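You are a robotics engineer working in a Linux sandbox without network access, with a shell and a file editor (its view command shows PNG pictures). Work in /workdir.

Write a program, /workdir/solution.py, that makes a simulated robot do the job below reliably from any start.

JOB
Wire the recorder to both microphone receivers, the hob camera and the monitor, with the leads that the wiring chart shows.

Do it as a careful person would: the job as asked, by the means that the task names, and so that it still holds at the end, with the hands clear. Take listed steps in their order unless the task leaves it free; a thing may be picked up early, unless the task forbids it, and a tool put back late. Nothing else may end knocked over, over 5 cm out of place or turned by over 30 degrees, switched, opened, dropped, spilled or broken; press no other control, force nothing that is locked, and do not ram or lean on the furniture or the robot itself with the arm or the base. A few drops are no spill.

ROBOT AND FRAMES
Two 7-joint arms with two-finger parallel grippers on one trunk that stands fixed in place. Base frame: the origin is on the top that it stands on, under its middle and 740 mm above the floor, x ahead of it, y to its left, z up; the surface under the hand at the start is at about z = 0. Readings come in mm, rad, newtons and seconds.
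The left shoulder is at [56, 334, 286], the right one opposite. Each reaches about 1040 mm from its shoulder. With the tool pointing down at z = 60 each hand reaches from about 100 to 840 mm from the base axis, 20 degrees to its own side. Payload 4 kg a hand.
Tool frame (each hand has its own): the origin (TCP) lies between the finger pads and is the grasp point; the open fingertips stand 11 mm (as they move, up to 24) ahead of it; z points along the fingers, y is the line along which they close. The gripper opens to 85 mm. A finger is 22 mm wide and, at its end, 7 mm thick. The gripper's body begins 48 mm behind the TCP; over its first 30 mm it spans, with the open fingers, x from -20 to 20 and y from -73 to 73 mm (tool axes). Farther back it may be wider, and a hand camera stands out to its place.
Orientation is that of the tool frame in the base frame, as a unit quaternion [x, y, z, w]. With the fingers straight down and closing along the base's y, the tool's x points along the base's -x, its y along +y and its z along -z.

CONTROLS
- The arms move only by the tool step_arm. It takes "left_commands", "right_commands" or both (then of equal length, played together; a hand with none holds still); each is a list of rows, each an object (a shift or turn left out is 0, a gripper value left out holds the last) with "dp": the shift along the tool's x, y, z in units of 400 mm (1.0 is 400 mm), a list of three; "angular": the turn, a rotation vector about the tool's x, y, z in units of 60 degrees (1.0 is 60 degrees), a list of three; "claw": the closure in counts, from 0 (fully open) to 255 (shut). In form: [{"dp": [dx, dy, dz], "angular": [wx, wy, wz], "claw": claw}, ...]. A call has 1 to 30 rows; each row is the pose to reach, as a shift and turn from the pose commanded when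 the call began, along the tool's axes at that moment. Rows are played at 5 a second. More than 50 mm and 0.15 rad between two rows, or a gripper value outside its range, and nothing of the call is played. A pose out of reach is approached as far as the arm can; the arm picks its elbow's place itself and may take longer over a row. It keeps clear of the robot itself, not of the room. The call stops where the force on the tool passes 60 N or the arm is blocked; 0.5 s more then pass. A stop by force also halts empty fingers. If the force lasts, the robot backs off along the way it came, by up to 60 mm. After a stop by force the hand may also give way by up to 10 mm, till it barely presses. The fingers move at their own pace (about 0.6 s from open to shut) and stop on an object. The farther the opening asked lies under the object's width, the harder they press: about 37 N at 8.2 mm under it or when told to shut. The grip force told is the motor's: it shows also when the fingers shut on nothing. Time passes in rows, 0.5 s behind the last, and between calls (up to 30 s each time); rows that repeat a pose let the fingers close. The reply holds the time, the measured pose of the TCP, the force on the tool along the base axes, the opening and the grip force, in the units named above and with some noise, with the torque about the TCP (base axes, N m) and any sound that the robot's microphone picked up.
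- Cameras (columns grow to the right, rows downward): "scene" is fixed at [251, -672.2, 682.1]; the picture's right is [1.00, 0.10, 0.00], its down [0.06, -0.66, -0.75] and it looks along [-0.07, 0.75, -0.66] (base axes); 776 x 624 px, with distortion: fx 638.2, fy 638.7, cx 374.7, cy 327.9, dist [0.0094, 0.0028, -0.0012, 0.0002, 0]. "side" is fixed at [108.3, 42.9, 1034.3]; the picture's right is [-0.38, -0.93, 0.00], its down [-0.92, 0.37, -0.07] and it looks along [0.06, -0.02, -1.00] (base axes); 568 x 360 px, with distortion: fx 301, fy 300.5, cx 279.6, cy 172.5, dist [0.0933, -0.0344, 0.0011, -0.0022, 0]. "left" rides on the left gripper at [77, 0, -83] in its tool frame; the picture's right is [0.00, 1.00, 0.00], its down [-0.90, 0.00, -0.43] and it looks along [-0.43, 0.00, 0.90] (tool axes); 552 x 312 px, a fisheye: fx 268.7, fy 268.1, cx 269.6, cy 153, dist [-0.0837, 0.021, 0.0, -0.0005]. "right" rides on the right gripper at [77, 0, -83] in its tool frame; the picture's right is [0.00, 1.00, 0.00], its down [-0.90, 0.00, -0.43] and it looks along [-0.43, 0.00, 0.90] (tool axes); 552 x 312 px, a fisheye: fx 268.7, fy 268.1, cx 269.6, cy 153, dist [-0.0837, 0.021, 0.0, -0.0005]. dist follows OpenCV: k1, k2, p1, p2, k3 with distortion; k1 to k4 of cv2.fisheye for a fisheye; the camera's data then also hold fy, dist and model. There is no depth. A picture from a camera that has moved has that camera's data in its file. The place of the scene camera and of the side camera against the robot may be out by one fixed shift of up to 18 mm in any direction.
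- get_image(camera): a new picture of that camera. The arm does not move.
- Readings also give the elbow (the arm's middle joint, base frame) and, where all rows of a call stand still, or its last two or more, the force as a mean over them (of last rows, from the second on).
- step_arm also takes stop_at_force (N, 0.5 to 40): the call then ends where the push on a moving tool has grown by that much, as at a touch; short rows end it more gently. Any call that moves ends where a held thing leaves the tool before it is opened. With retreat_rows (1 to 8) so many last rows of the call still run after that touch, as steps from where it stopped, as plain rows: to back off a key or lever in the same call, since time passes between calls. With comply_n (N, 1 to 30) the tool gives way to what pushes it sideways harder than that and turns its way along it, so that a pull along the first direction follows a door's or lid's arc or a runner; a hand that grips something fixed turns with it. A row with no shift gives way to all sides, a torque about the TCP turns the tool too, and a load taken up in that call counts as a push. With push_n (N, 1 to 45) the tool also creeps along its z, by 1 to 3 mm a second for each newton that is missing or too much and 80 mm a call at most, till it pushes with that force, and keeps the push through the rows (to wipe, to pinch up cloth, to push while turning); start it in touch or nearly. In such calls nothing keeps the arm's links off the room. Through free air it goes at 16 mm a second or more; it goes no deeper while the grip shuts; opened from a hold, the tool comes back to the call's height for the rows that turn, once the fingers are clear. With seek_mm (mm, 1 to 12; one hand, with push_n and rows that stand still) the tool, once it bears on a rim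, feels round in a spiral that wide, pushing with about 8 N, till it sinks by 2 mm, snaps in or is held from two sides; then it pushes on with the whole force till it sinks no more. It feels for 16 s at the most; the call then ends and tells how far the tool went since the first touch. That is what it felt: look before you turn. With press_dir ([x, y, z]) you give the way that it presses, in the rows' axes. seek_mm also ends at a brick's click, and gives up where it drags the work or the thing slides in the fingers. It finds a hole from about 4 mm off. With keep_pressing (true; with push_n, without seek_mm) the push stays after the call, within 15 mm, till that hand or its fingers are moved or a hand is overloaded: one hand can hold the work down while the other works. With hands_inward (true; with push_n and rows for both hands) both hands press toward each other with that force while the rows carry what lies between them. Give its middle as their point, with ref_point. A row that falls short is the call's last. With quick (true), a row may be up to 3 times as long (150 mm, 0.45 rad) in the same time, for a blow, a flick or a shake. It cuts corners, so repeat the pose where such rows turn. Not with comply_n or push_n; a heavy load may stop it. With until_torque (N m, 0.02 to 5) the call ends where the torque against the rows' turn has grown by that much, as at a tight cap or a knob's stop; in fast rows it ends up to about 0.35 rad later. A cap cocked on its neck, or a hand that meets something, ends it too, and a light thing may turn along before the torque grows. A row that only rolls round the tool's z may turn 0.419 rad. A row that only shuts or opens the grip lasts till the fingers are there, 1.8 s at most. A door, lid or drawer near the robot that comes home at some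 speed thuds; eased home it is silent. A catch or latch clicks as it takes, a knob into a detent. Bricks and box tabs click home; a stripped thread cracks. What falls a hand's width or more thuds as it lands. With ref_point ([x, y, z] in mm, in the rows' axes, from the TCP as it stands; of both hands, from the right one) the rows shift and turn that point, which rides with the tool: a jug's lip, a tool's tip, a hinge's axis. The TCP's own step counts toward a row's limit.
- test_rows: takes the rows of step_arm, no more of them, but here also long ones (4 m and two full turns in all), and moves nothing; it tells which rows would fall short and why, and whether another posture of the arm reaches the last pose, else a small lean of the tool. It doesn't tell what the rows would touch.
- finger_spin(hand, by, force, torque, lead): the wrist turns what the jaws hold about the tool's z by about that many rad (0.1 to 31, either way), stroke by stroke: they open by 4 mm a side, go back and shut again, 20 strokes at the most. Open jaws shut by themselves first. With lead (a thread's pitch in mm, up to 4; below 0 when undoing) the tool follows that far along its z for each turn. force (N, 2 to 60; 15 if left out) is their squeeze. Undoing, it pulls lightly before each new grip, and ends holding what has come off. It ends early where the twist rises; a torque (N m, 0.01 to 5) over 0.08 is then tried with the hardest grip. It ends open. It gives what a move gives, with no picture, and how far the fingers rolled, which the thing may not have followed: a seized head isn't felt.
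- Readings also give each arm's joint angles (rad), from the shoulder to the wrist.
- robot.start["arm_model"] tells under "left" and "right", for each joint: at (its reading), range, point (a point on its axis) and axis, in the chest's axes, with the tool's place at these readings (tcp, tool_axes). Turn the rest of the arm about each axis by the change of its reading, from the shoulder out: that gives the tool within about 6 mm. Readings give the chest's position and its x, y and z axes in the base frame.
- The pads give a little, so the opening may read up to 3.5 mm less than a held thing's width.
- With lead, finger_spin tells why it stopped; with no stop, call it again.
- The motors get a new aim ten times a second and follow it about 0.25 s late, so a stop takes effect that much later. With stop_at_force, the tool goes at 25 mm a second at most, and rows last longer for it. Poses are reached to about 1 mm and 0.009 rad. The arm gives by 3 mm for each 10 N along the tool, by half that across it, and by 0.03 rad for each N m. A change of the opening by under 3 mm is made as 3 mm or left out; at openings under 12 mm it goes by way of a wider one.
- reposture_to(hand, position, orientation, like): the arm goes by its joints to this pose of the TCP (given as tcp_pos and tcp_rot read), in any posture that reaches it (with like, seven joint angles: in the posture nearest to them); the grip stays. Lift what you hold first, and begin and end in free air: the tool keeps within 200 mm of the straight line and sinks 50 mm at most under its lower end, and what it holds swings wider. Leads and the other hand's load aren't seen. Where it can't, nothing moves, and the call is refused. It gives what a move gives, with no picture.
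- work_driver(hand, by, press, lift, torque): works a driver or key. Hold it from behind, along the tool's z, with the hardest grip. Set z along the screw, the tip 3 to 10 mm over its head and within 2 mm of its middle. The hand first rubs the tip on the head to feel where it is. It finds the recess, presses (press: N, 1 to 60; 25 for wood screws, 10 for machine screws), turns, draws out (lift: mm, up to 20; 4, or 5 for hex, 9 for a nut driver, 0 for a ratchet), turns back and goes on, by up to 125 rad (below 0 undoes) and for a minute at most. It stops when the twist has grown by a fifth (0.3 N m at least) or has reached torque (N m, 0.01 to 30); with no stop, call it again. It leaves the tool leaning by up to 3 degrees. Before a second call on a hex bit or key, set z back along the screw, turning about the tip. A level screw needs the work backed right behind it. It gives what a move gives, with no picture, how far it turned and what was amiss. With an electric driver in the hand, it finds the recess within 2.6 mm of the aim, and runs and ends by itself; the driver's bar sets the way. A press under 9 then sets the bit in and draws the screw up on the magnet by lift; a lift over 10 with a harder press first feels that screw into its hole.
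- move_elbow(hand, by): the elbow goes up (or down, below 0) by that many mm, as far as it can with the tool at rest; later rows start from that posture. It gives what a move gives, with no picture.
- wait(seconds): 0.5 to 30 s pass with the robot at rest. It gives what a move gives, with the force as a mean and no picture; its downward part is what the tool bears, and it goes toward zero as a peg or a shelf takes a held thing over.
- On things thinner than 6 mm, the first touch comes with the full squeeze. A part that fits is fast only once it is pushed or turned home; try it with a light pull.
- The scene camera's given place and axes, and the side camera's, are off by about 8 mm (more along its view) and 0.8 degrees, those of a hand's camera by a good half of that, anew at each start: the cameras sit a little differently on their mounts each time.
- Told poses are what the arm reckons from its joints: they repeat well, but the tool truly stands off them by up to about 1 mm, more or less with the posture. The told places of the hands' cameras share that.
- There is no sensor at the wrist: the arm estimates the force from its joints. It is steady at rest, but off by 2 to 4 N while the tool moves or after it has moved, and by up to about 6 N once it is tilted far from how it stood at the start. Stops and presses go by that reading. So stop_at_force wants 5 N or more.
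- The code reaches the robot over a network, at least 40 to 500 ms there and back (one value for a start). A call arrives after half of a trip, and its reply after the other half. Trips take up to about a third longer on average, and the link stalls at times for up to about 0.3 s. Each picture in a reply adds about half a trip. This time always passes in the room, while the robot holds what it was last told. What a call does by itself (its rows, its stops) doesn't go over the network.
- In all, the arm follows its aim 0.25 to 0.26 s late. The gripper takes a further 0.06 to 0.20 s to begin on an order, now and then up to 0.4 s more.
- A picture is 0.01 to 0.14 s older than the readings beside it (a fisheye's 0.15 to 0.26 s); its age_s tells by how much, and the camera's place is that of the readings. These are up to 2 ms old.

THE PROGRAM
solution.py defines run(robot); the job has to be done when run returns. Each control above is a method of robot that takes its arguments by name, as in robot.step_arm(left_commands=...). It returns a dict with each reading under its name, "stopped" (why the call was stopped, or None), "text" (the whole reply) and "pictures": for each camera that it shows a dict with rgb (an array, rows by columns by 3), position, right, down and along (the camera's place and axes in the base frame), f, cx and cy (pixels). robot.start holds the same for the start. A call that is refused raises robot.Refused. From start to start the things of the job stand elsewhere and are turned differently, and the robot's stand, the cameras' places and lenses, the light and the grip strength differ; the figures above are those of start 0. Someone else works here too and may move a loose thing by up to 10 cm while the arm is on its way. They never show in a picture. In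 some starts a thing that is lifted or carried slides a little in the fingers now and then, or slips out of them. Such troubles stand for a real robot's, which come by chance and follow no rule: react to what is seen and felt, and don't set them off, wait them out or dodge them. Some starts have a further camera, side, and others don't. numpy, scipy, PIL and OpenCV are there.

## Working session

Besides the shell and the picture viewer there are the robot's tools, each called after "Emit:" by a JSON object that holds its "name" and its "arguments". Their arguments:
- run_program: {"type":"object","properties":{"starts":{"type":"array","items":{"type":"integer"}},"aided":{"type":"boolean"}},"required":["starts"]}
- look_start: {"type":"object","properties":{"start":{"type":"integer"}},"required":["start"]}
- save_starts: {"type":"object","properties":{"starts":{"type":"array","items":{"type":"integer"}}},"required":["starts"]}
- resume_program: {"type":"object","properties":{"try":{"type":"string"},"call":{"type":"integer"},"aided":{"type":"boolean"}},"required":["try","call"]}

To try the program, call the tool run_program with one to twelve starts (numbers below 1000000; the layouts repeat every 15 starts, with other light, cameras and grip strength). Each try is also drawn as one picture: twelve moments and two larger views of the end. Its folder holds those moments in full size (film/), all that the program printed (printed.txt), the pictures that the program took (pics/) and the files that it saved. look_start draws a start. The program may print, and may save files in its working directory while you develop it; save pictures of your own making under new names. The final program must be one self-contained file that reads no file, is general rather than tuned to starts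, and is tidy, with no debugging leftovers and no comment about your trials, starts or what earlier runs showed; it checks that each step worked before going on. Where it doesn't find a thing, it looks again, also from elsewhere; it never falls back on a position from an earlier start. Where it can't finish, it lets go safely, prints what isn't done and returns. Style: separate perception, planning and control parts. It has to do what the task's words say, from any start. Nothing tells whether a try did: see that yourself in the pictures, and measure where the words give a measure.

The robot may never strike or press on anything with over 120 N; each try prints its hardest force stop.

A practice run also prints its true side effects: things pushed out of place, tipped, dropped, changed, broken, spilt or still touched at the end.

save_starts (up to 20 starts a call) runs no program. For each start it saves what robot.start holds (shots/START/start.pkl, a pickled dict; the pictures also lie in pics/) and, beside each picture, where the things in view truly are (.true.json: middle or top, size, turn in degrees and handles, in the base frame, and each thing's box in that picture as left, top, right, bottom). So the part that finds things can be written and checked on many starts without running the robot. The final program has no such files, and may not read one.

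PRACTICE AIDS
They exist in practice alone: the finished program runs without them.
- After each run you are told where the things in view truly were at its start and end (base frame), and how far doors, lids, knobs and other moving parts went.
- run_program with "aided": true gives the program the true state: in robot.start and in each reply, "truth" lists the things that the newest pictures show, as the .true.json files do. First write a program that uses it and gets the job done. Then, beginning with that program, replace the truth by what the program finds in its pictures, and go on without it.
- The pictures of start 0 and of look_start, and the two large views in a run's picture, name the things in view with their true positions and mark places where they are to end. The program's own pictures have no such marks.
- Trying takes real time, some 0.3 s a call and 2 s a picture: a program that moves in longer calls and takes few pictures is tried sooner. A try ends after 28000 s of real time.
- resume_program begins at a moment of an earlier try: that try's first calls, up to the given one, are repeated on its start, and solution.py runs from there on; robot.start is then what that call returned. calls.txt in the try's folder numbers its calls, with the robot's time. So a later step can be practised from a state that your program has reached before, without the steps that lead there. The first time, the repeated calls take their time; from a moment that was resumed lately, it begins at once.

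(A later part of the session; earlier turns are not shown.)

View /workdir/tmp/scene0.png

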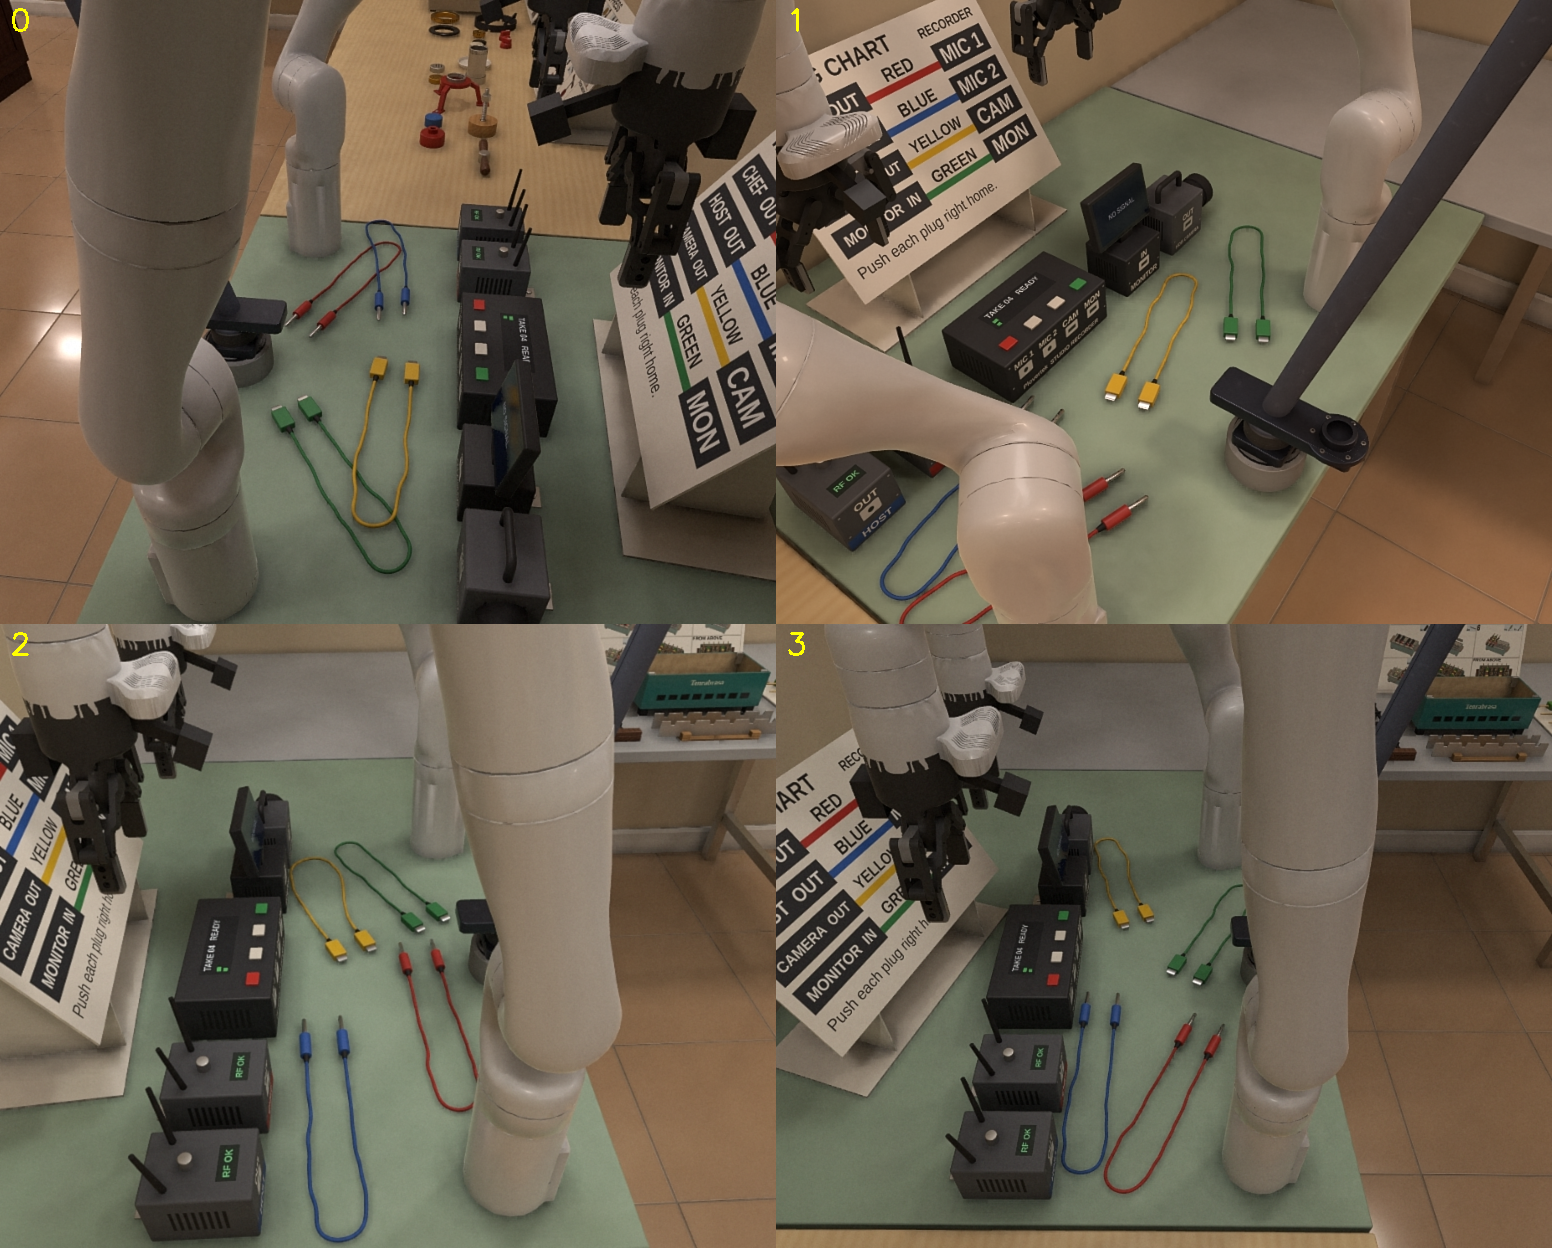

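View /workdir/tmp/scene1.png

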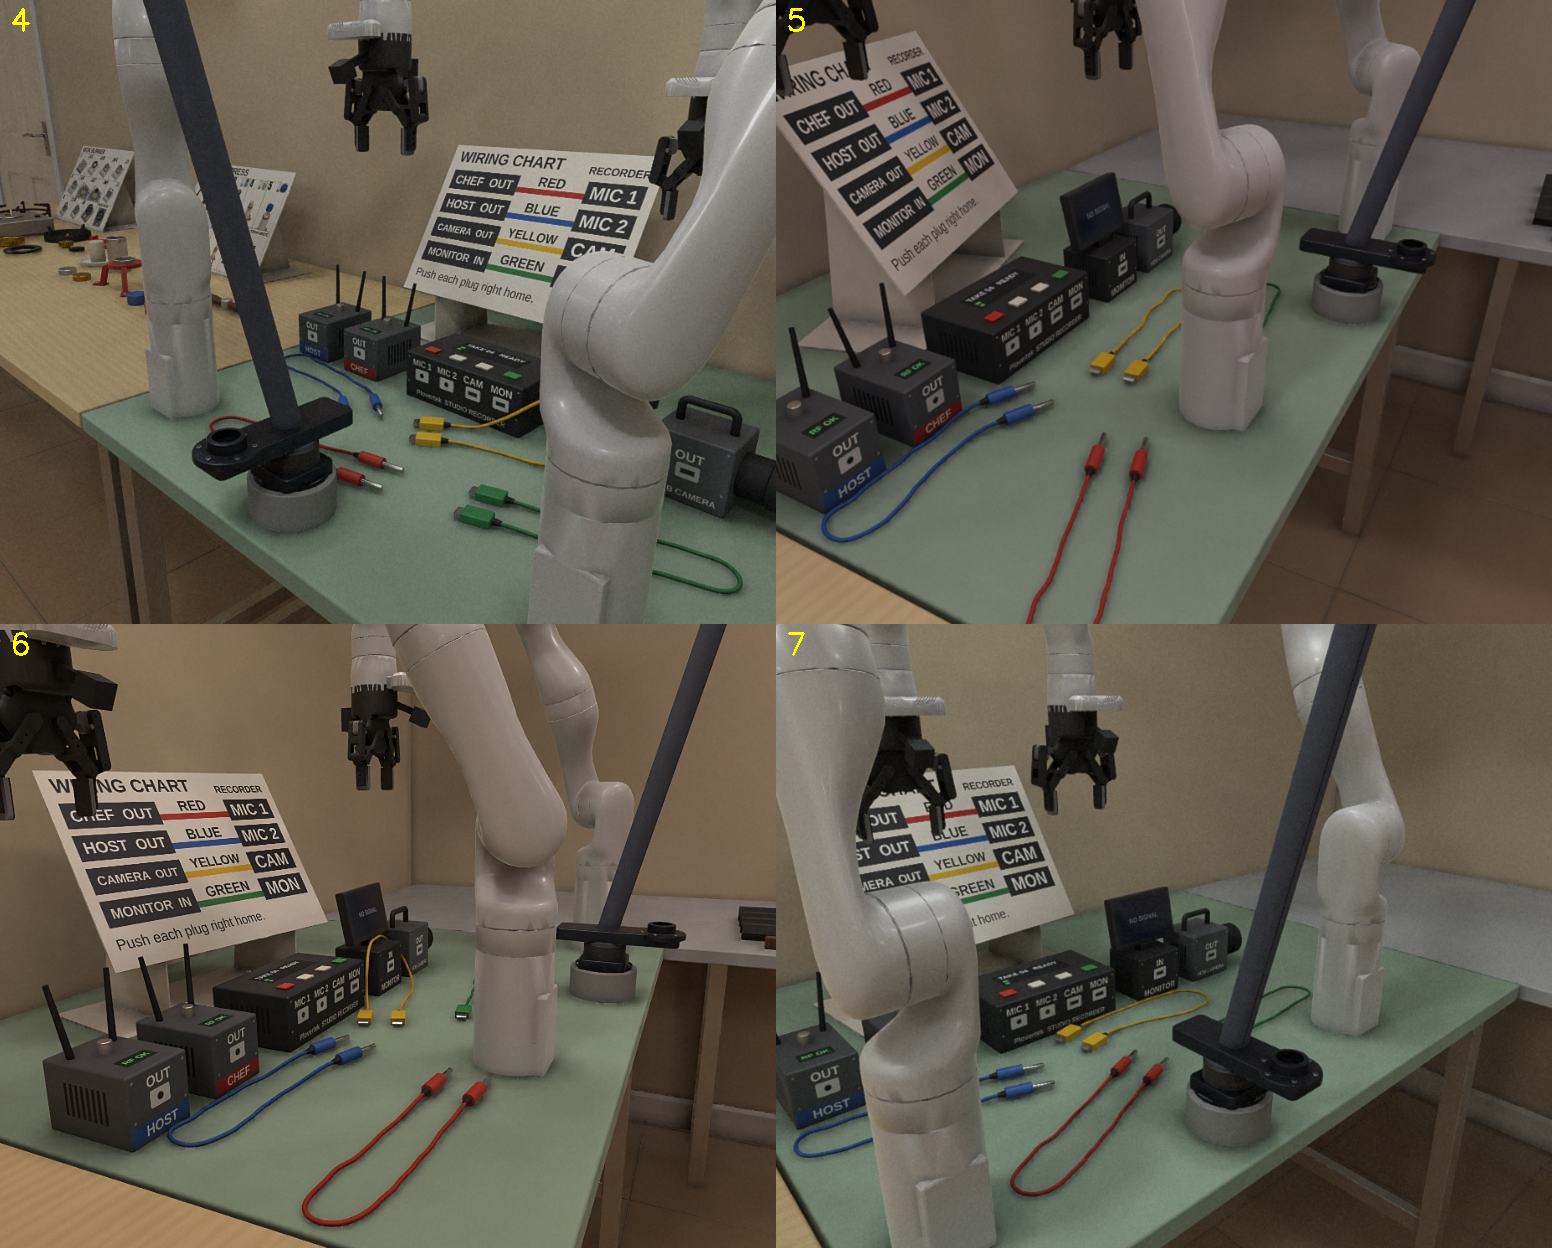

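View /workdir/tmp/scene2.png

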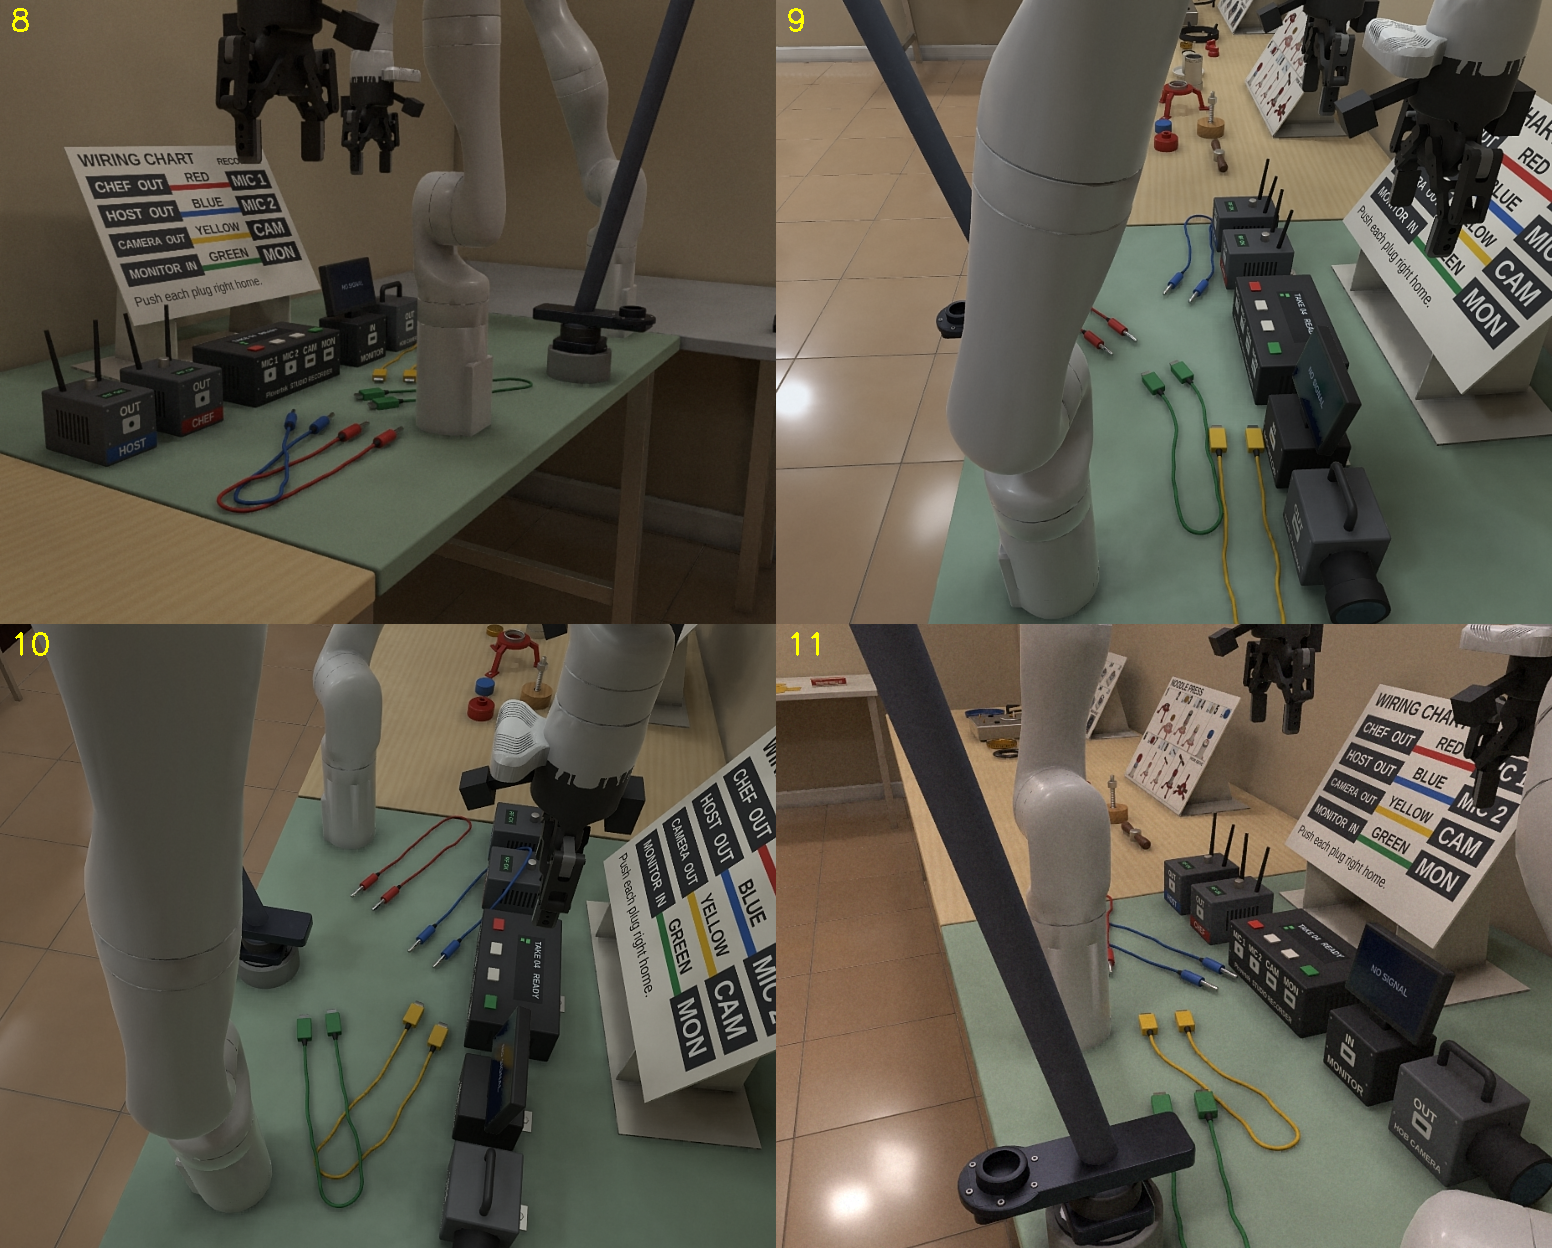

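View /workdir/tmp/scene3.png

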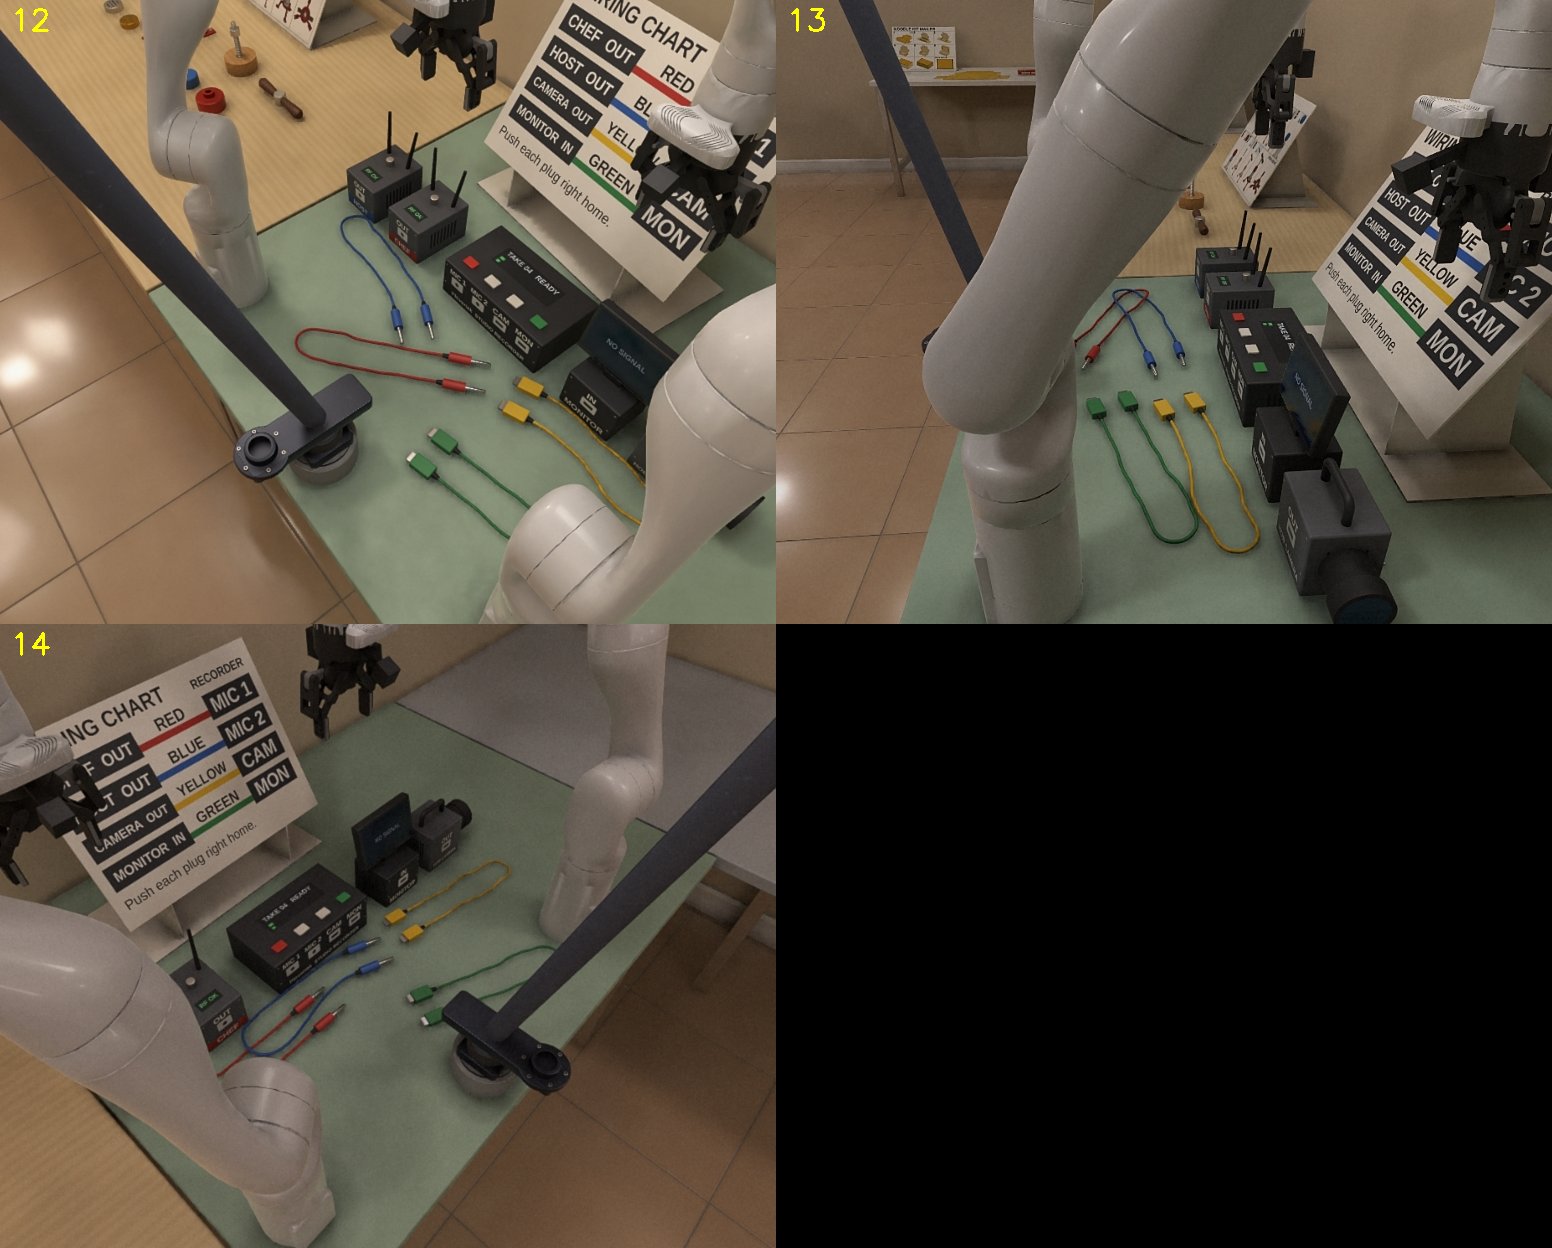

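```bash
cd /workdir; cat > tmp/t.py <<'E'
import json,glob
for s in range(15):
    T={}
    for f in glob.glob(f'shots/{s}/pics/*.true.json'):
        for t in json.load(open(f))['things']:
            T[(t['name'],tuple(t['centre']))]=t
    print('start',s)
    for k in sorted(T):
        t=T[k]
        if 'lead' in t['name']: continue
        print('   ',t['name'],t['centre'],t.get('yaw'),t.get('tilt'),{a:b for a,b in t.items() if a not in('name','centre','yaw','tilt','box','size','foot_top_z')} or '')
E
python3 tmp/t.py
```

```text
start 0
    blue jack plug [192.0, 154.0, 8.0] -175.0 89 
    blue jack plug [234.0, 172.0, 8.0] -178.0 90 
    green video plug [87.0, -103.0, 6.0] 35.0 90 
    green video plug [120.0, -81.0, 6.0] 38.0 90 
    red jack plug [66.0, 118.0, 8.0] 156.0 90 
    red jack plug [109.0, 97.0, 8.0] 155.0 90 
    wiring chart [614.0, -50.0, 178.0] -94.0 0 
    yellow video plug [206.0, 9.0, 6.0] -7.0 90 
    yellow video plug [254.0, 4.0, 6.0] 0.0 90 
start 1
    blue jack plug [251.0, 128.0, 8.0] -174.0 90 
    blue jack plug [299.0, 133.0, 8.0] -174.0 90 
    green video plug [111.0, -197.0, 6.0] 30.0 90 
    green video plug [152.0, -173.0, 6.0] 30.0 90 
    red jack plug [96.0, 169.0, 8.0] 163.0 90 
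    red jack plug [142.0, 155.0, 8.0] 163.0 90 
    wiring chart [632.0, -51.0, 178.0] -89.0 0 
    yellow video plug [177.0, 2.0, 6.0] 17.0 90 
    yellow video plug [223.0, 16.0, 6.0] 17.0 90 
start 2
    blue jack plug [234.0, 128.0, 8.0] -176.0 90 
    blue jack plug [282.0, 131.0, 8.0] -176.0 90 
    green video plug [82.0, -129.0, 6.0] 30.0 90 
    green video plug [124.0, -105.0, 6.0] 30.0 90 
    red jack plug [95.0, -22.0, 8.0] -174.0 90 
    red jack plug [142.0, -17.0, 8.0] -174.0 90 
    wiring chart [607.0, 3.0, 178.0] -85.0 0 
    yellow video plug [199.0, -64.0, 6.0] 25.0 90 
    yellow video plug [242.0, -44.0, 6.0] 25.0 90 
start 3
    blue jack plug [254.0, 88.0, 8.0] 178.0 90 
    blue jack plug [302.0, 86.0, 8.0] 178.0 90 
    green video plug [113.0, 5.0, 6.0] -28.0 90 
    green video plug [155.0, -17.0, 6.0] -28.0 90 
    red jack plug [103.0, 146.0, 8.0] 154.0 90 
    red jack plug [146.0, 125.0, 8.0] 154.0 90 
    wiring chart [615.0, 15.0, 178.0] -108.0 0 
    yellow video plug [210.0, -148.0, 6.0] 21.0 90 
    yellow video plug [255.0, -131.0, 6.0] 21.0 90 
start 4
    blue jack plug [211.0, 142.0, 8.0] 145.0 90 
    blue jack plug [250.0, 114.0, 8.0] 145.0 90 
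    green video plug [126.0, -166.0, 6.0] 17.0 90 
    green video plug [172.0, -151.0, 6.0] 17.0 90 
    red jack plug [85.0, -16.0, 8.0] -168.0 90 
    red jack plug [131.0, -7.0, 8.0] -168.0 90 
    wiring chart [619.0, 113.0, 178.0] -91.0 0 
    yellow video plug [224.0, -10.0, 6.0] 35.0 90 
    yellow video plug [264.0, 17.0, 6.0] 35.0 90 
start 5
    blue jack plug [250.0, 456.0, 8.0] 154.0 90 
    blue jack plug [293.0, 435.0, 8.0] 154.0 90 
    green video plug [72.0, 230.0, 6.0] 9.0 90 
    green video plug [120.0, 237.0, 6.0] 9.0 90 
    red jack plug [89.0, 467.0, 8.0] -161.0 90 
    red jack plug [134.0, 482.0, 8.0] -161.0 90 
    wiring chart [605.0, 251.0, 178.0] -72.0 0 
    yellow video plug [182.0, 312.0, 6.0] 6.0 90 
    yellow video plug [230.0, 317.0, 6.0] 6.0 90 
start 6
    blue jack plug [237.0, 402.0, 8.0] 162.0 90 
    blue jack plug [283.0, 387.0, 8.0] 162.0 90 
    green video plug [121.0, 181.0, 6.0] 11.0 90 
    green video plug [168.0, 191.0, 6.0] 11.0 90 
    red jack plug [67.0, 440.0, 8.0] 176.0 90 
    red jack plug [115.0, 436.0, 8.0] 176.0 90 
    wiring chart [594.0, 253.0, 178.0] -101.0 0 
    yellow video plug [244.0, 254.0, 6.0] 21.0 90 
    yellow video plug [289.0, 271.0, 6.0] 21.0 90 
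start 7
    blue jack plug [210.0, 145.0, 8.0] 163.0 90 
    blue jack plug [257.0, 131.0, 8.0] 163.0 90 
    green video plug [127.0, -133.0, 6.0] 6.0 90 
    green video plug [175.0, -128.0, 6.0] 6.0 90 
    red jack plug [133.0, -6.0, 8.0] -157.0 90 
    red jack plug [177.0, 13.0, 8.0] -157.0 90 
    wiring chart [605.0, 46.0, 178.0] -83.0 0 
    yellow video plug [255.0, 3.0, 6.0] 15.0 90 
    yellow video plug [301.0, 15.0, 6.0] 15.0 90 
start 8
    blue jack plug [194.0, 435.0, 8.0] 12.0 90 
    blue jack plug [237.0, 446.0, 7.0] 33.0 90 
    green video plug [171.0, 313.0, 6.0] -33.0 90 
    green video plug [211.0, 287.0, 6.0] -33.0 90 
    red jack plug [94.0, 433.0, 7.0] -178.0 90 
    red jack plug [143.0, 438.0, 7.0] -178.0 90 
    wiring chart [604.0, 220.0, 178.0] -96.0 0 
    yellow video plug [213.0, 171.0, 6.0] 27.0 90 
    yellow video plug [256.0, 193.0, 6.0] 27.0 90 
start 9
    blue jack plug [229.0, 201.0, 8.0] 149.0 90 
    blue jack plug [271.0, 176.0, 8.0] 149.0 90 
    green video plug [181.0, -44.0, 6.0] 25.0 90 
    green video plug [225.0, -23.0, 6.0] 25.0 90 
    red jack plug [100.0, 49.0, 8.0] -142.0 90 
    red jack plug [138.0, 79.0, 8.0] -142.0 90 
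    wiring chart [622.0, 41.0, 178.0] -87.0 0 
    yellow video plug [259.0, -154.0, 6.0] -4.0 90 
    yellow video plug [307.0, -157.0, 6.0] -4.0 90 
start 10
    blue jack plug [231.0, 96.0, 7.0] 152.0 90 
    blue jack plug [275.0, 73.0, 8.0] 152.0 90 
    green video plug [90.0, -111.0, 6.0] 16.0 90 
    green video plug [129.0, -93.0, 6.0] 20.0 90 
    red jack plug [116.0, 195.0, 8.0] 151.0 90 
    red jack plug [158.0, 172.0, 8.0] 151.0 90 
    wiring chart [604.0, 39.0, 178.0] -85.0 0 
    yellow video plug [241.0, -54.0, 6.0] -14.0 90 
    yellow video plug [281.0, -84.0, 6.0] -12.0 90 
start 11
    blue jack plug [254.0, 381.0, 8.0] -154.0 90 
    blue jack plug [297.0, 404.0, 8.0] -158.0 90 
    green video plug [108.0, 143.0, 6.0] -14.0 90 
    green video plug [154.0, 131.0, 6.0] -14.0 90 
    red jack plug [108.0, 500.0, 8.0] 167.0 90 
    red jack plug [154.0, 483.0, 8.0] 166.0 89 
    wiring chart [602.0, 415.0, 178.0] -93.0 0 
    yellow video plug [150.0, 302.0, 6.0] -12.0 90 
    yellow video plug [197.0, 292.0, 6.0] -12.0 90 
start 12
    blue jack plug [215.0, 103.0, 8.0] 152.0 90 
    blue jack plug [258.0, 81.0, 8.0] 152.0 90 
    green video plug [95.0, -105.0, 6.0] 12.0 90 
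    green video plug [142.0, -95.0, 6.0] 12.0 90 
    red jack plug [218.0, -42.0, 8.0] -142.0 90 
    red jack plug [256.0, -12.0, 8.0] -142.0 90 
    wiring chart [604.0, 53.0, 178.0] -95.0 0 
    yellow video plug [253.0, -122.0, 6.0] 20.0 90 
    yellow video plug [298.0, -106.0, 6.0] 20.0 90 
start 13
    blue jack plug [206.0, 73.0, 7.0] -171.0 90 
    blue jack plug [256.0, 99.0, 7.0] -176.0 90 
    green video plug [119.0, -38.0, 6.0] 17.0 90 
    green video plug [165.0, -24.0, 6.0] 17.0 90 
    red jack plug [68.0, 118.0, 7.0] 154.0 90 
    red jack plug [110.0, 98.0, 7.0] 160.0 90 
    wiring chart [575.0, -31.0, 178.0] -90.0 0 
    yellow video plug [215.0, -49.0, 6.0] 16.0 90 
    yellow video plug [261.0, -35.0, 6.0] 16.0 90 
start 14
    blue jack plug [245.0, -26.0, 8.0] 160.0 90 
    blue jack plug [290.0, -43.0, 8.0] 160.0 90 
    green video plug [105.0, -18.0, 6.0] -22.0 90 
    green video plug [150.0, -36.0, 6.0] -22.0 90 
    red jack plug [227.0, 100.0, 8.0] 179.0 90 
    red jack plug [275.0, 99.0, 8.0] 179.0 90 
    wiring chart [618.0, 26.0, 178.0] -88.0 0 
    yellow video plug [244.0, -124.0, 6.0] -9.0 90 
    yellow video plug [291.0, -132.0, 6.0] -9.0 90 
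```

Emit:
{"name": "look_start", "arguments": {"start": 8}}

```text
clock: 0.0
left_tcp_pos: [61.8, 675.6, 362.0]
left_tcp_rot: [0.0, 1.0, -0.001, 0.0]
left_wrist_force: [0.0, 0.0, 0.0]
left_torque: [0.0, 0.0, 0.0]
left_width: 85.2
left_gripper_force: 0.1
left_joint angles: [-1.496, 0.079, 0.08, 1.6, -0.005, 1.466, -1.566]
left_elbow: [56.9, 364.0, 705.0]
right_tcp_pos: [374.4, 35.2, 322.1]
right_tcp_rot: [0.0, 1.0, 0.001, 0.0]
right_wrist_force: [0.0, 0.0, 0.0]
right_torque: [0.0, 0.0, 0.0]
right_width: 85.2
right_gripper_force: 0.1
right_joint angles: [0.859, 0.415, 0.002, 1.281, -0.002, 1.445, 2.286]
right_elbow: [175.1, -205.0, 671.0]
chest position: [-0.0, 0.1, 285.7]
chest axes: [[1.0, 0.0, 0.0], [0.0, 1.0, 0.0], [0.0, 0.0, 1.0]]
pictures: runs/002_start8/pics/000_scene.png, runs/002_start8/pics/000_right.png, runs/002_start8/pics/000_left.png, runs/002_start8/pics/000_side.png
```

View /workdir/runs/002_start8/pics/000_scene.png

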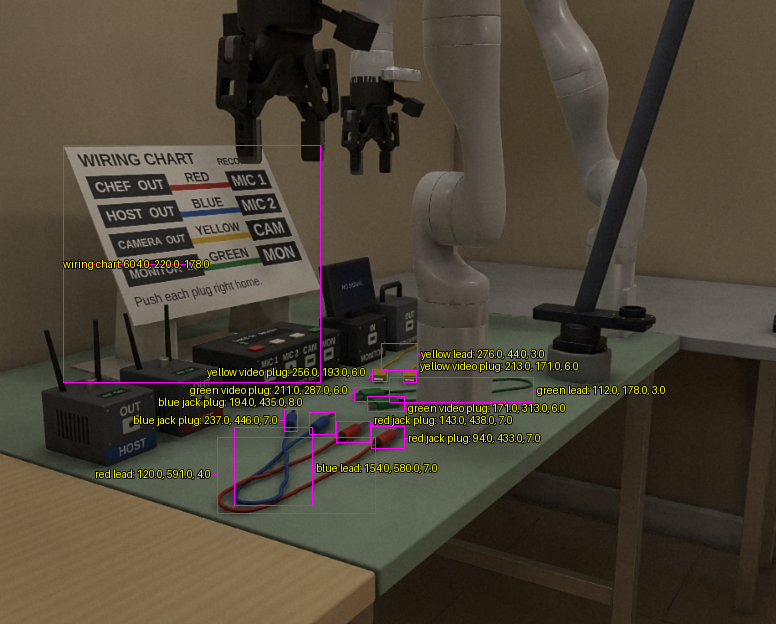

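```bash
cd /workdir; cat > tmp/m2.py <<'E'
import pickle,cv2,numpy as np,json
ims=[]
for s in range(15):
    d=pickle.load(open(f'shots/{s}/start.pkl','rb'))
    im=d['pictures']['side']['rgb'][:,:,::-1].copy()
    cv2.putText(im,str(s),(10,30),0,1,(0,255,255),2)
    ims.append(im)
cv2.imwrite('tmp/side.png',np.vstack([np.hstack(ims[3*k:3*k+3]) for k in range(5)]))
E
python3 tmp/m2.py
```

```text
(no output)
```

View /workdir/tmp/side.png

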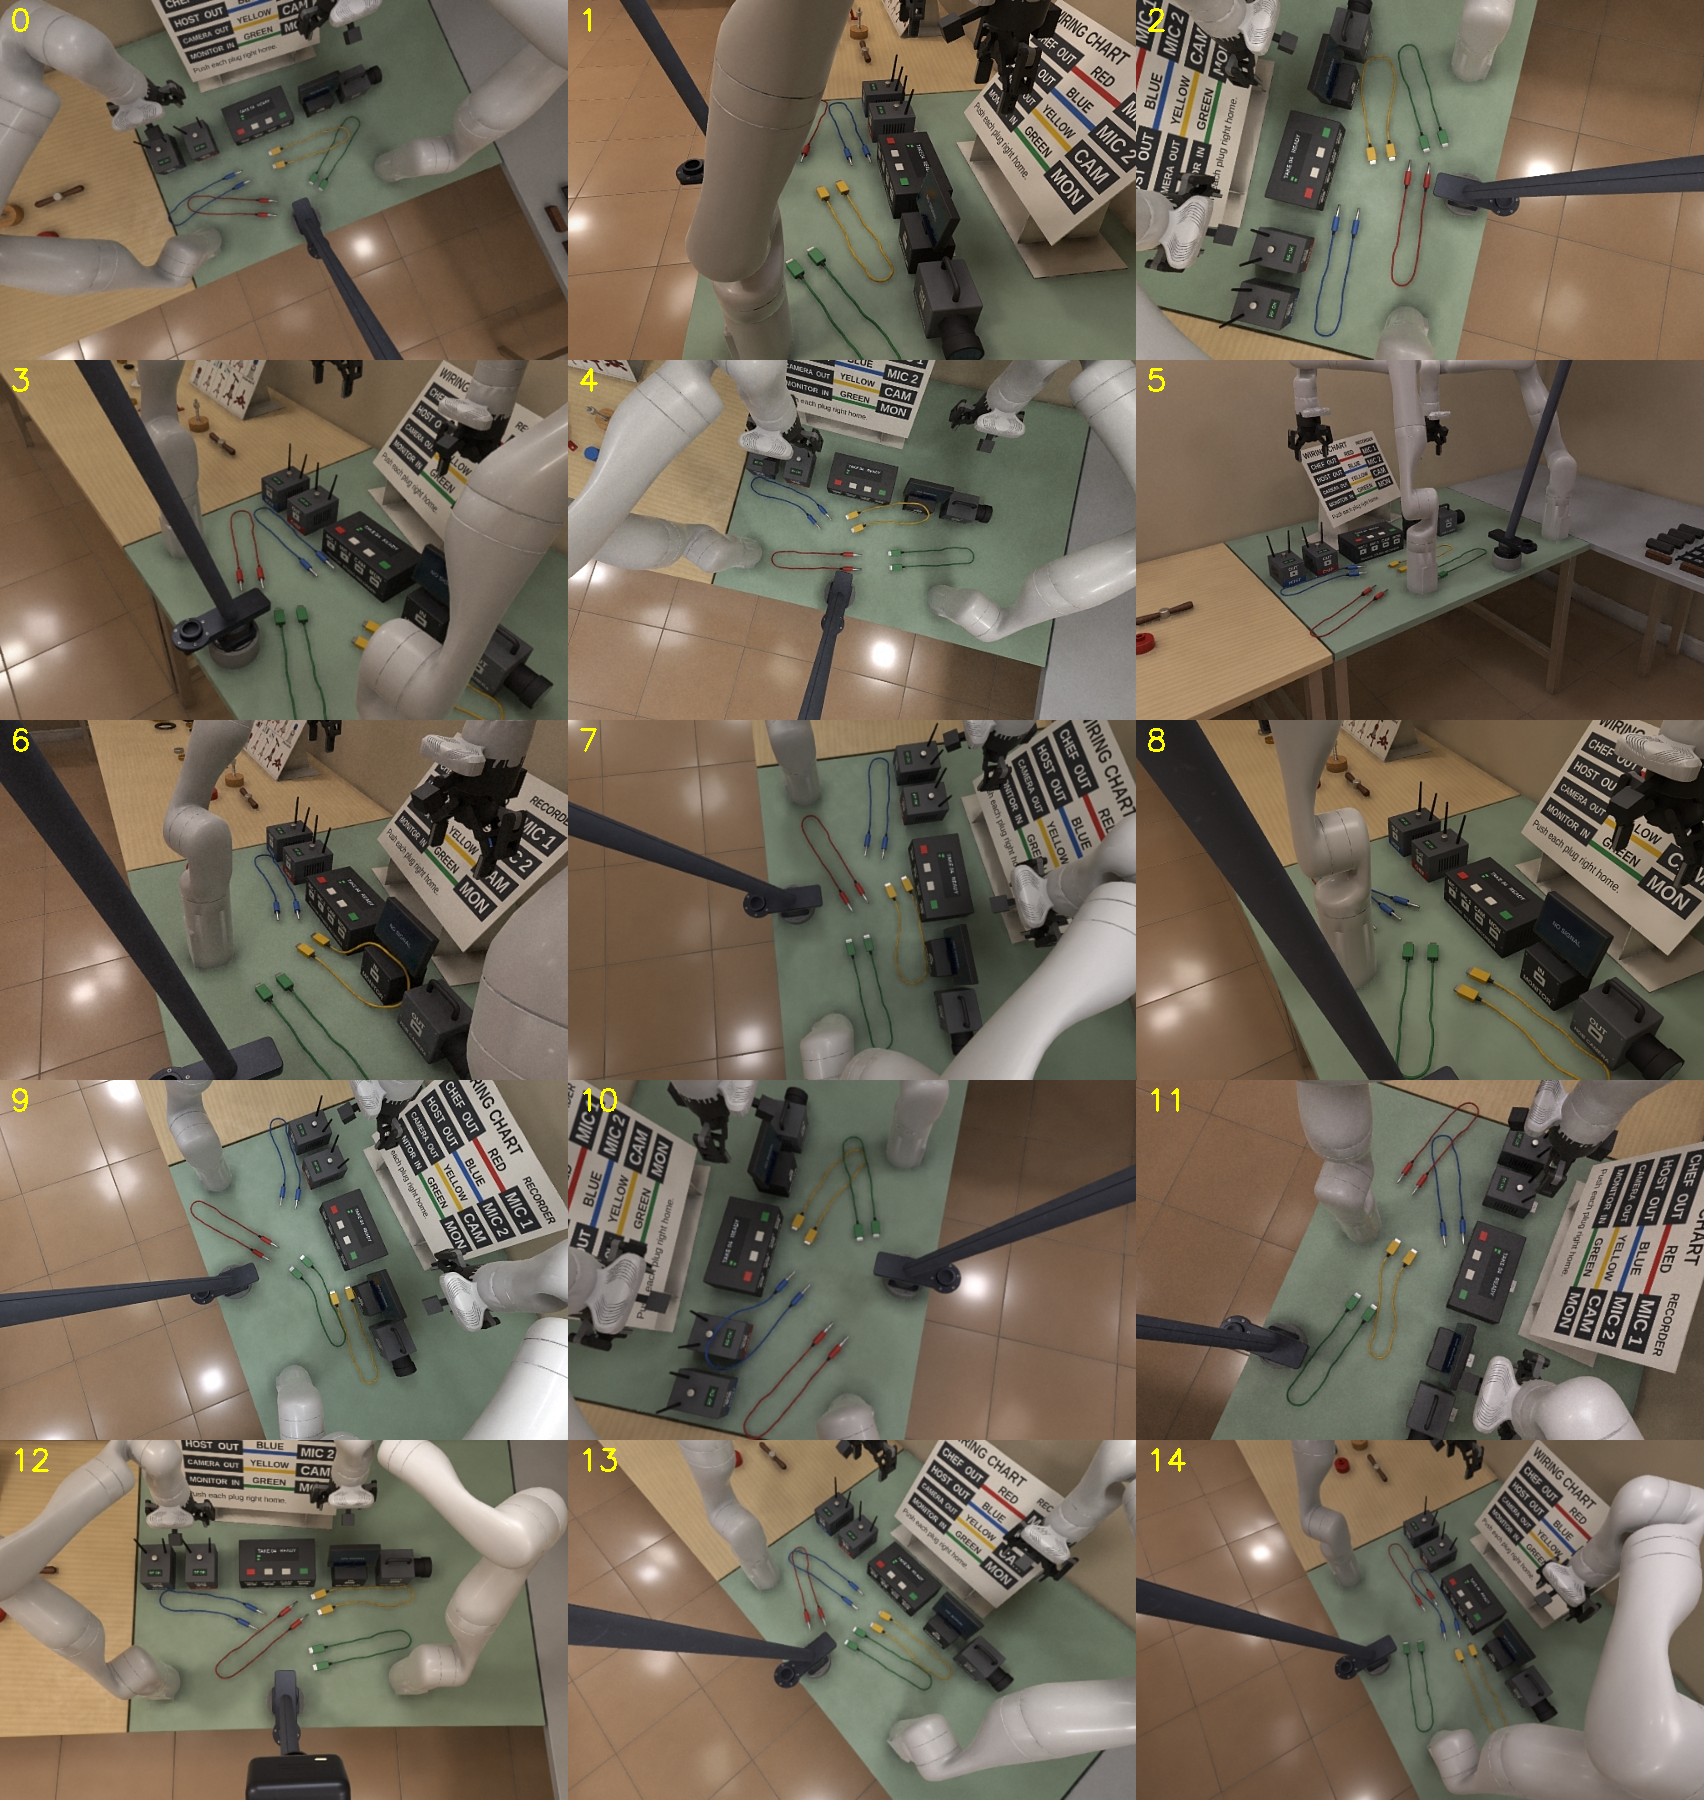

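```bash
cd /workdir; cat > solution.py <<'E'
import numpy as np, time, os, pickle, sys
from scipy.spatial.transform import Rotation as Rot

def pose(r,h):
    return np.array(r[h+'_tcp_pos'],float), Rot.from_quat(r[h+'_tcp_rot']).as_matrix()
def down(yaw=0,tilt=0):
    R0=np.diag([-1.,1,-1])
    return Rot.from_euler('z',yaw,degrees=True).as_matrix()@Rot.from_euler('y',-tilt,degrees=True).as_matrix()@R0
class A:
    def __init__(s,robot):
        s.robot=robot; s.r=robot.start; s.cmd={h:pose(s.r,h) for h in('left','right')}; s.shots=[]
    def move(s,h,p,R,claw=None,**kw):
        p0,R0=s.cmd[h]; p=np.array(p,float)
        d=R0.T@(p-p0); w=Rot.from_matrix(R0.T@R).as_rotvec()
        n=max(1,int(np.ceil(max(np.linalg.norm(d)/40,np.linalg.norm(w)/0.13))))
        rows=[dict(dp=(d*k/n/400).tolist(),angular=(w*k/n/np.radians(60)).tolist()) for k in range(1,n+1)]
        if claw is not None:
            for x in rows: x['claw']=claw
        t=time.time()
        s.r=s.robot.step_arm(**{h+'_commands':rows},**kw)
        print('move',h,p,'rows',n,'real',round(time.time()-t,2),'clock',s.r['clock'],s.r['stopped'],s.r[h+'_tcp_pos'],s.r[h+'_joint angles'],list(s.r.get('pictures',{})))
        s.cmd[h]=(p,R)
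    def look(s,c):
        t=time.time()
        r=s.robot.get_image(camera=c)
        print('img',round(time.time()-t,2),r['clock'],list(r['pictures']))
        s.shots.append(r); return r
def run(robot):
    print(os.getcwd(),os.listdir('.'),os.path.exists('/workdir/shots'),dir(robot))
    a=A(robot)
    a.move('right',[300,-100,280],down())
    print(a.r['text']); print(list(a.r))
    r=a.look('right'); print(r['text'])
    a.move('right',[300,0,150],down(0,25)); a.look('right')
    a.move('right',[280,30,80],down(0,30)); a.look('right')
    a.move('right',[280,-30,80],down(0,30)); a.look('right')
    a.move('right',[280,-30,80],down(0,30),claw=255); a.look('right')
    a.move('right',[280,-30,80],down(0,30),claw=190); a.look('right')
    a.move('right',[280,-30,80],down(0,30),claw=0)
    a.move('right',[280,30,100],down(0,0)); a.look('right')
    a.move('right',[260,10,40],down(0,0)); a.look('right')
    a.look('scene');a.look('side')
    pickle.dump(a.shots,open('shots.pkl','wb'))
E
```

```text
(no output)
```

Emit:
{"name": "run_program", "arguments": {"starts": [0], "aided": true}}

```text
start 0: the program crashed; ended at 2 s after 2 calls; force stops 0; side effects: none; picture: runs/003_start0/film.png
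truly, at the start (base frame, mm): blue lead middle [192.0, 317.0, 4.0]; blue jack plug middle [234.0, 172.0, 8.0], turned -178.0 degrees; blue jack plug middle [192.0, 154.0, 8.0], turned -175.0 degrees; red lead middle [153.0, 249.0, 3.0]; red jack plug middle [109.0, 97.0, 8.0], turned 155.0 degrees; red jack plug middle [66.0, 118.0, 8.0], turned 156.0 degrees; yellow lead middle [224.0, -139.0, 5.0]; yellow video plug middle [254.0, 4.0, 6.0], turned 0.0 degrees; yellow video plug middle [206.0, 9.0, 6.0], turned -7.0 degrees; green lead middle [191.0, -208.0, 3.0]; green video plug middle [120.0, -81.0, 6.0], turned 38.0 degrees; green video plug middle [87.0, -103.0, 6.0], turned 35.0 degrees; wiring chart middle [614.0, -50.0, 178.0], turned -94.0 degrees
truly, at the end (base frame, mm): blue lead middle [192.0, 317.0, 4.0]; blue jack plug middle [234.0, 172.0, 8.0], turned -178.0 degrees; blue jack plug middle [192.0, 154.0, 8.0], turned -175.0 degrees; red lead middle [153.0, 249.0, 3.0]; red jack plug middle [109.0, 97.0, 8.0], turned 155.0 degrees; red jack plug middle [66.0, 118.0, 8.0], turned 156.0 degrees; yellow lead middle [224.0, -139.0, 5.0]; yellow video plug middle [254.0, 4.0, 6.0], turned 0.0 degrees; yellow video plug middle [206.0, 9.0, 6.0], turned -7.0 degrees; green lead middle [191.0, -208.0, 3.0]; green video plug middle [120.0, -81.0, 6.0], turned 38.0 degrees; green video plug middle [87.0, -103.0, 6.0], turned 35.0 degrees; wiring chart middle [614.0, -50.0, 178.0], turned -94.0 degrees
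/workdir/runs/003_start0 ['.link', 'solution.py', 'printed.txt', 'pics'] True ['Refused', '__class__', '__delattr__', '__dict__', '__dir__', '__doc__', '__eq__', '__firstlineno__', '__format__', '__ge__', '__getattr__', '__getattribute__', '__getstate__', '__gt__', '__hash__', '__init__', '__init_subclass__', '__le__', '__lt__', '__module__', '__ne__', '__new__', '__reduce__', '__reduce_ex__', '__repr__', '__setattr__', '__sizeof__', '__static_attributes__', '__str__', '__subclasshook__', '__weakref__', '_answer', '_n', 'start']
move right [ 300. -100.  280.] rows 5 real 0.76 clock 1.8 None [299.0, -100.2, 279.6] [-0.047, 0.183, -0.939, 1.831, 0.159, 1.206, 2.203] []
clock: 1.8
left_tcp_pos: [396.7, 230.7, 340.1]
left_tcp_rot: [0.0, 1.0, 0.001, -0.001]
left_wrist_force: [-0.6, -0.1, 0.1]
left_torque: [-0.02, -0.1, 0.01]
left_width: 85.3
left_gripper_force: 0.2
left_joint angles: [-0.745, 0.487, -1.566, 1.62, 0.489, 1.529, 2.299]
left_elbow: [193.1, 468.0, 660.9]
right_tcp_pos: [299.0, -100.2, 279.6]
right_tcp_rot: [-0.001, 1.0, 0.0, 0.0]
right_wrist_force: [-1.1, -0.5, 2.1]
right_torque: [0.17, -0.09, -0.33]
right_width: 85.3
right_gripper_force: 0.0
right_joint angles: [-0.047, 0.183, -0.939, 1.831, 0.159, 1.206, 2.203]
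right_elbow: [131.1, -340.9, 700.0]
right joints allow a turn about the tool's z of: [5.411, -1.92]
chest position: [-0.1, -0.2, 285.7]
chest axes: [[1.0, 0.0, 0.0], [0.0, 1.0, 0.0], [0.0, 0.0, 1.0]]
['stopped', 'text', 'clock', 'left_tcp_pos', 'left_tcp_rot', 'left_wrist_force', 'left_torque', 'left_width', 'left_gripper_force', 'left_joint angles', 'left_elbow', 'right_tcp_pos', 'right_tcp_rot', 'right_wrist_force', 'right_torque', 'right_width', 'right_gripper_force', 'right_joint angles', 'right_elbow', "right joints allow a turn about the tool's z of", 'chest position', 'chest axes', 'truth', 'pictures']
Traceback (most recent call last):
  File "solution.py", line 33, in run
    r=a.look('right'); print(r['text'])
  File "solution.py", line 26, in look
    print('img',round(time.time()-t,2),r['clock'],list(r['pictures']))
                                       ~^^^^^^^^^
KeyError: 'clock'
```

```bash
cd /workdir; sed -i "s/print('img',round(time.time()-t,2),r\['clock'\],list(r\['pictures'\]))/print('img',round(time.time()-t,2),list(r),r['text']); r['state']={k:v for k,v in s.r.items() if k!='pictures'}/; s/^    print(os.getcwd.*$//; s/print(a.r\['text'\]); print(list(a.r))//" solution.py
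```

```text
(no output)
```

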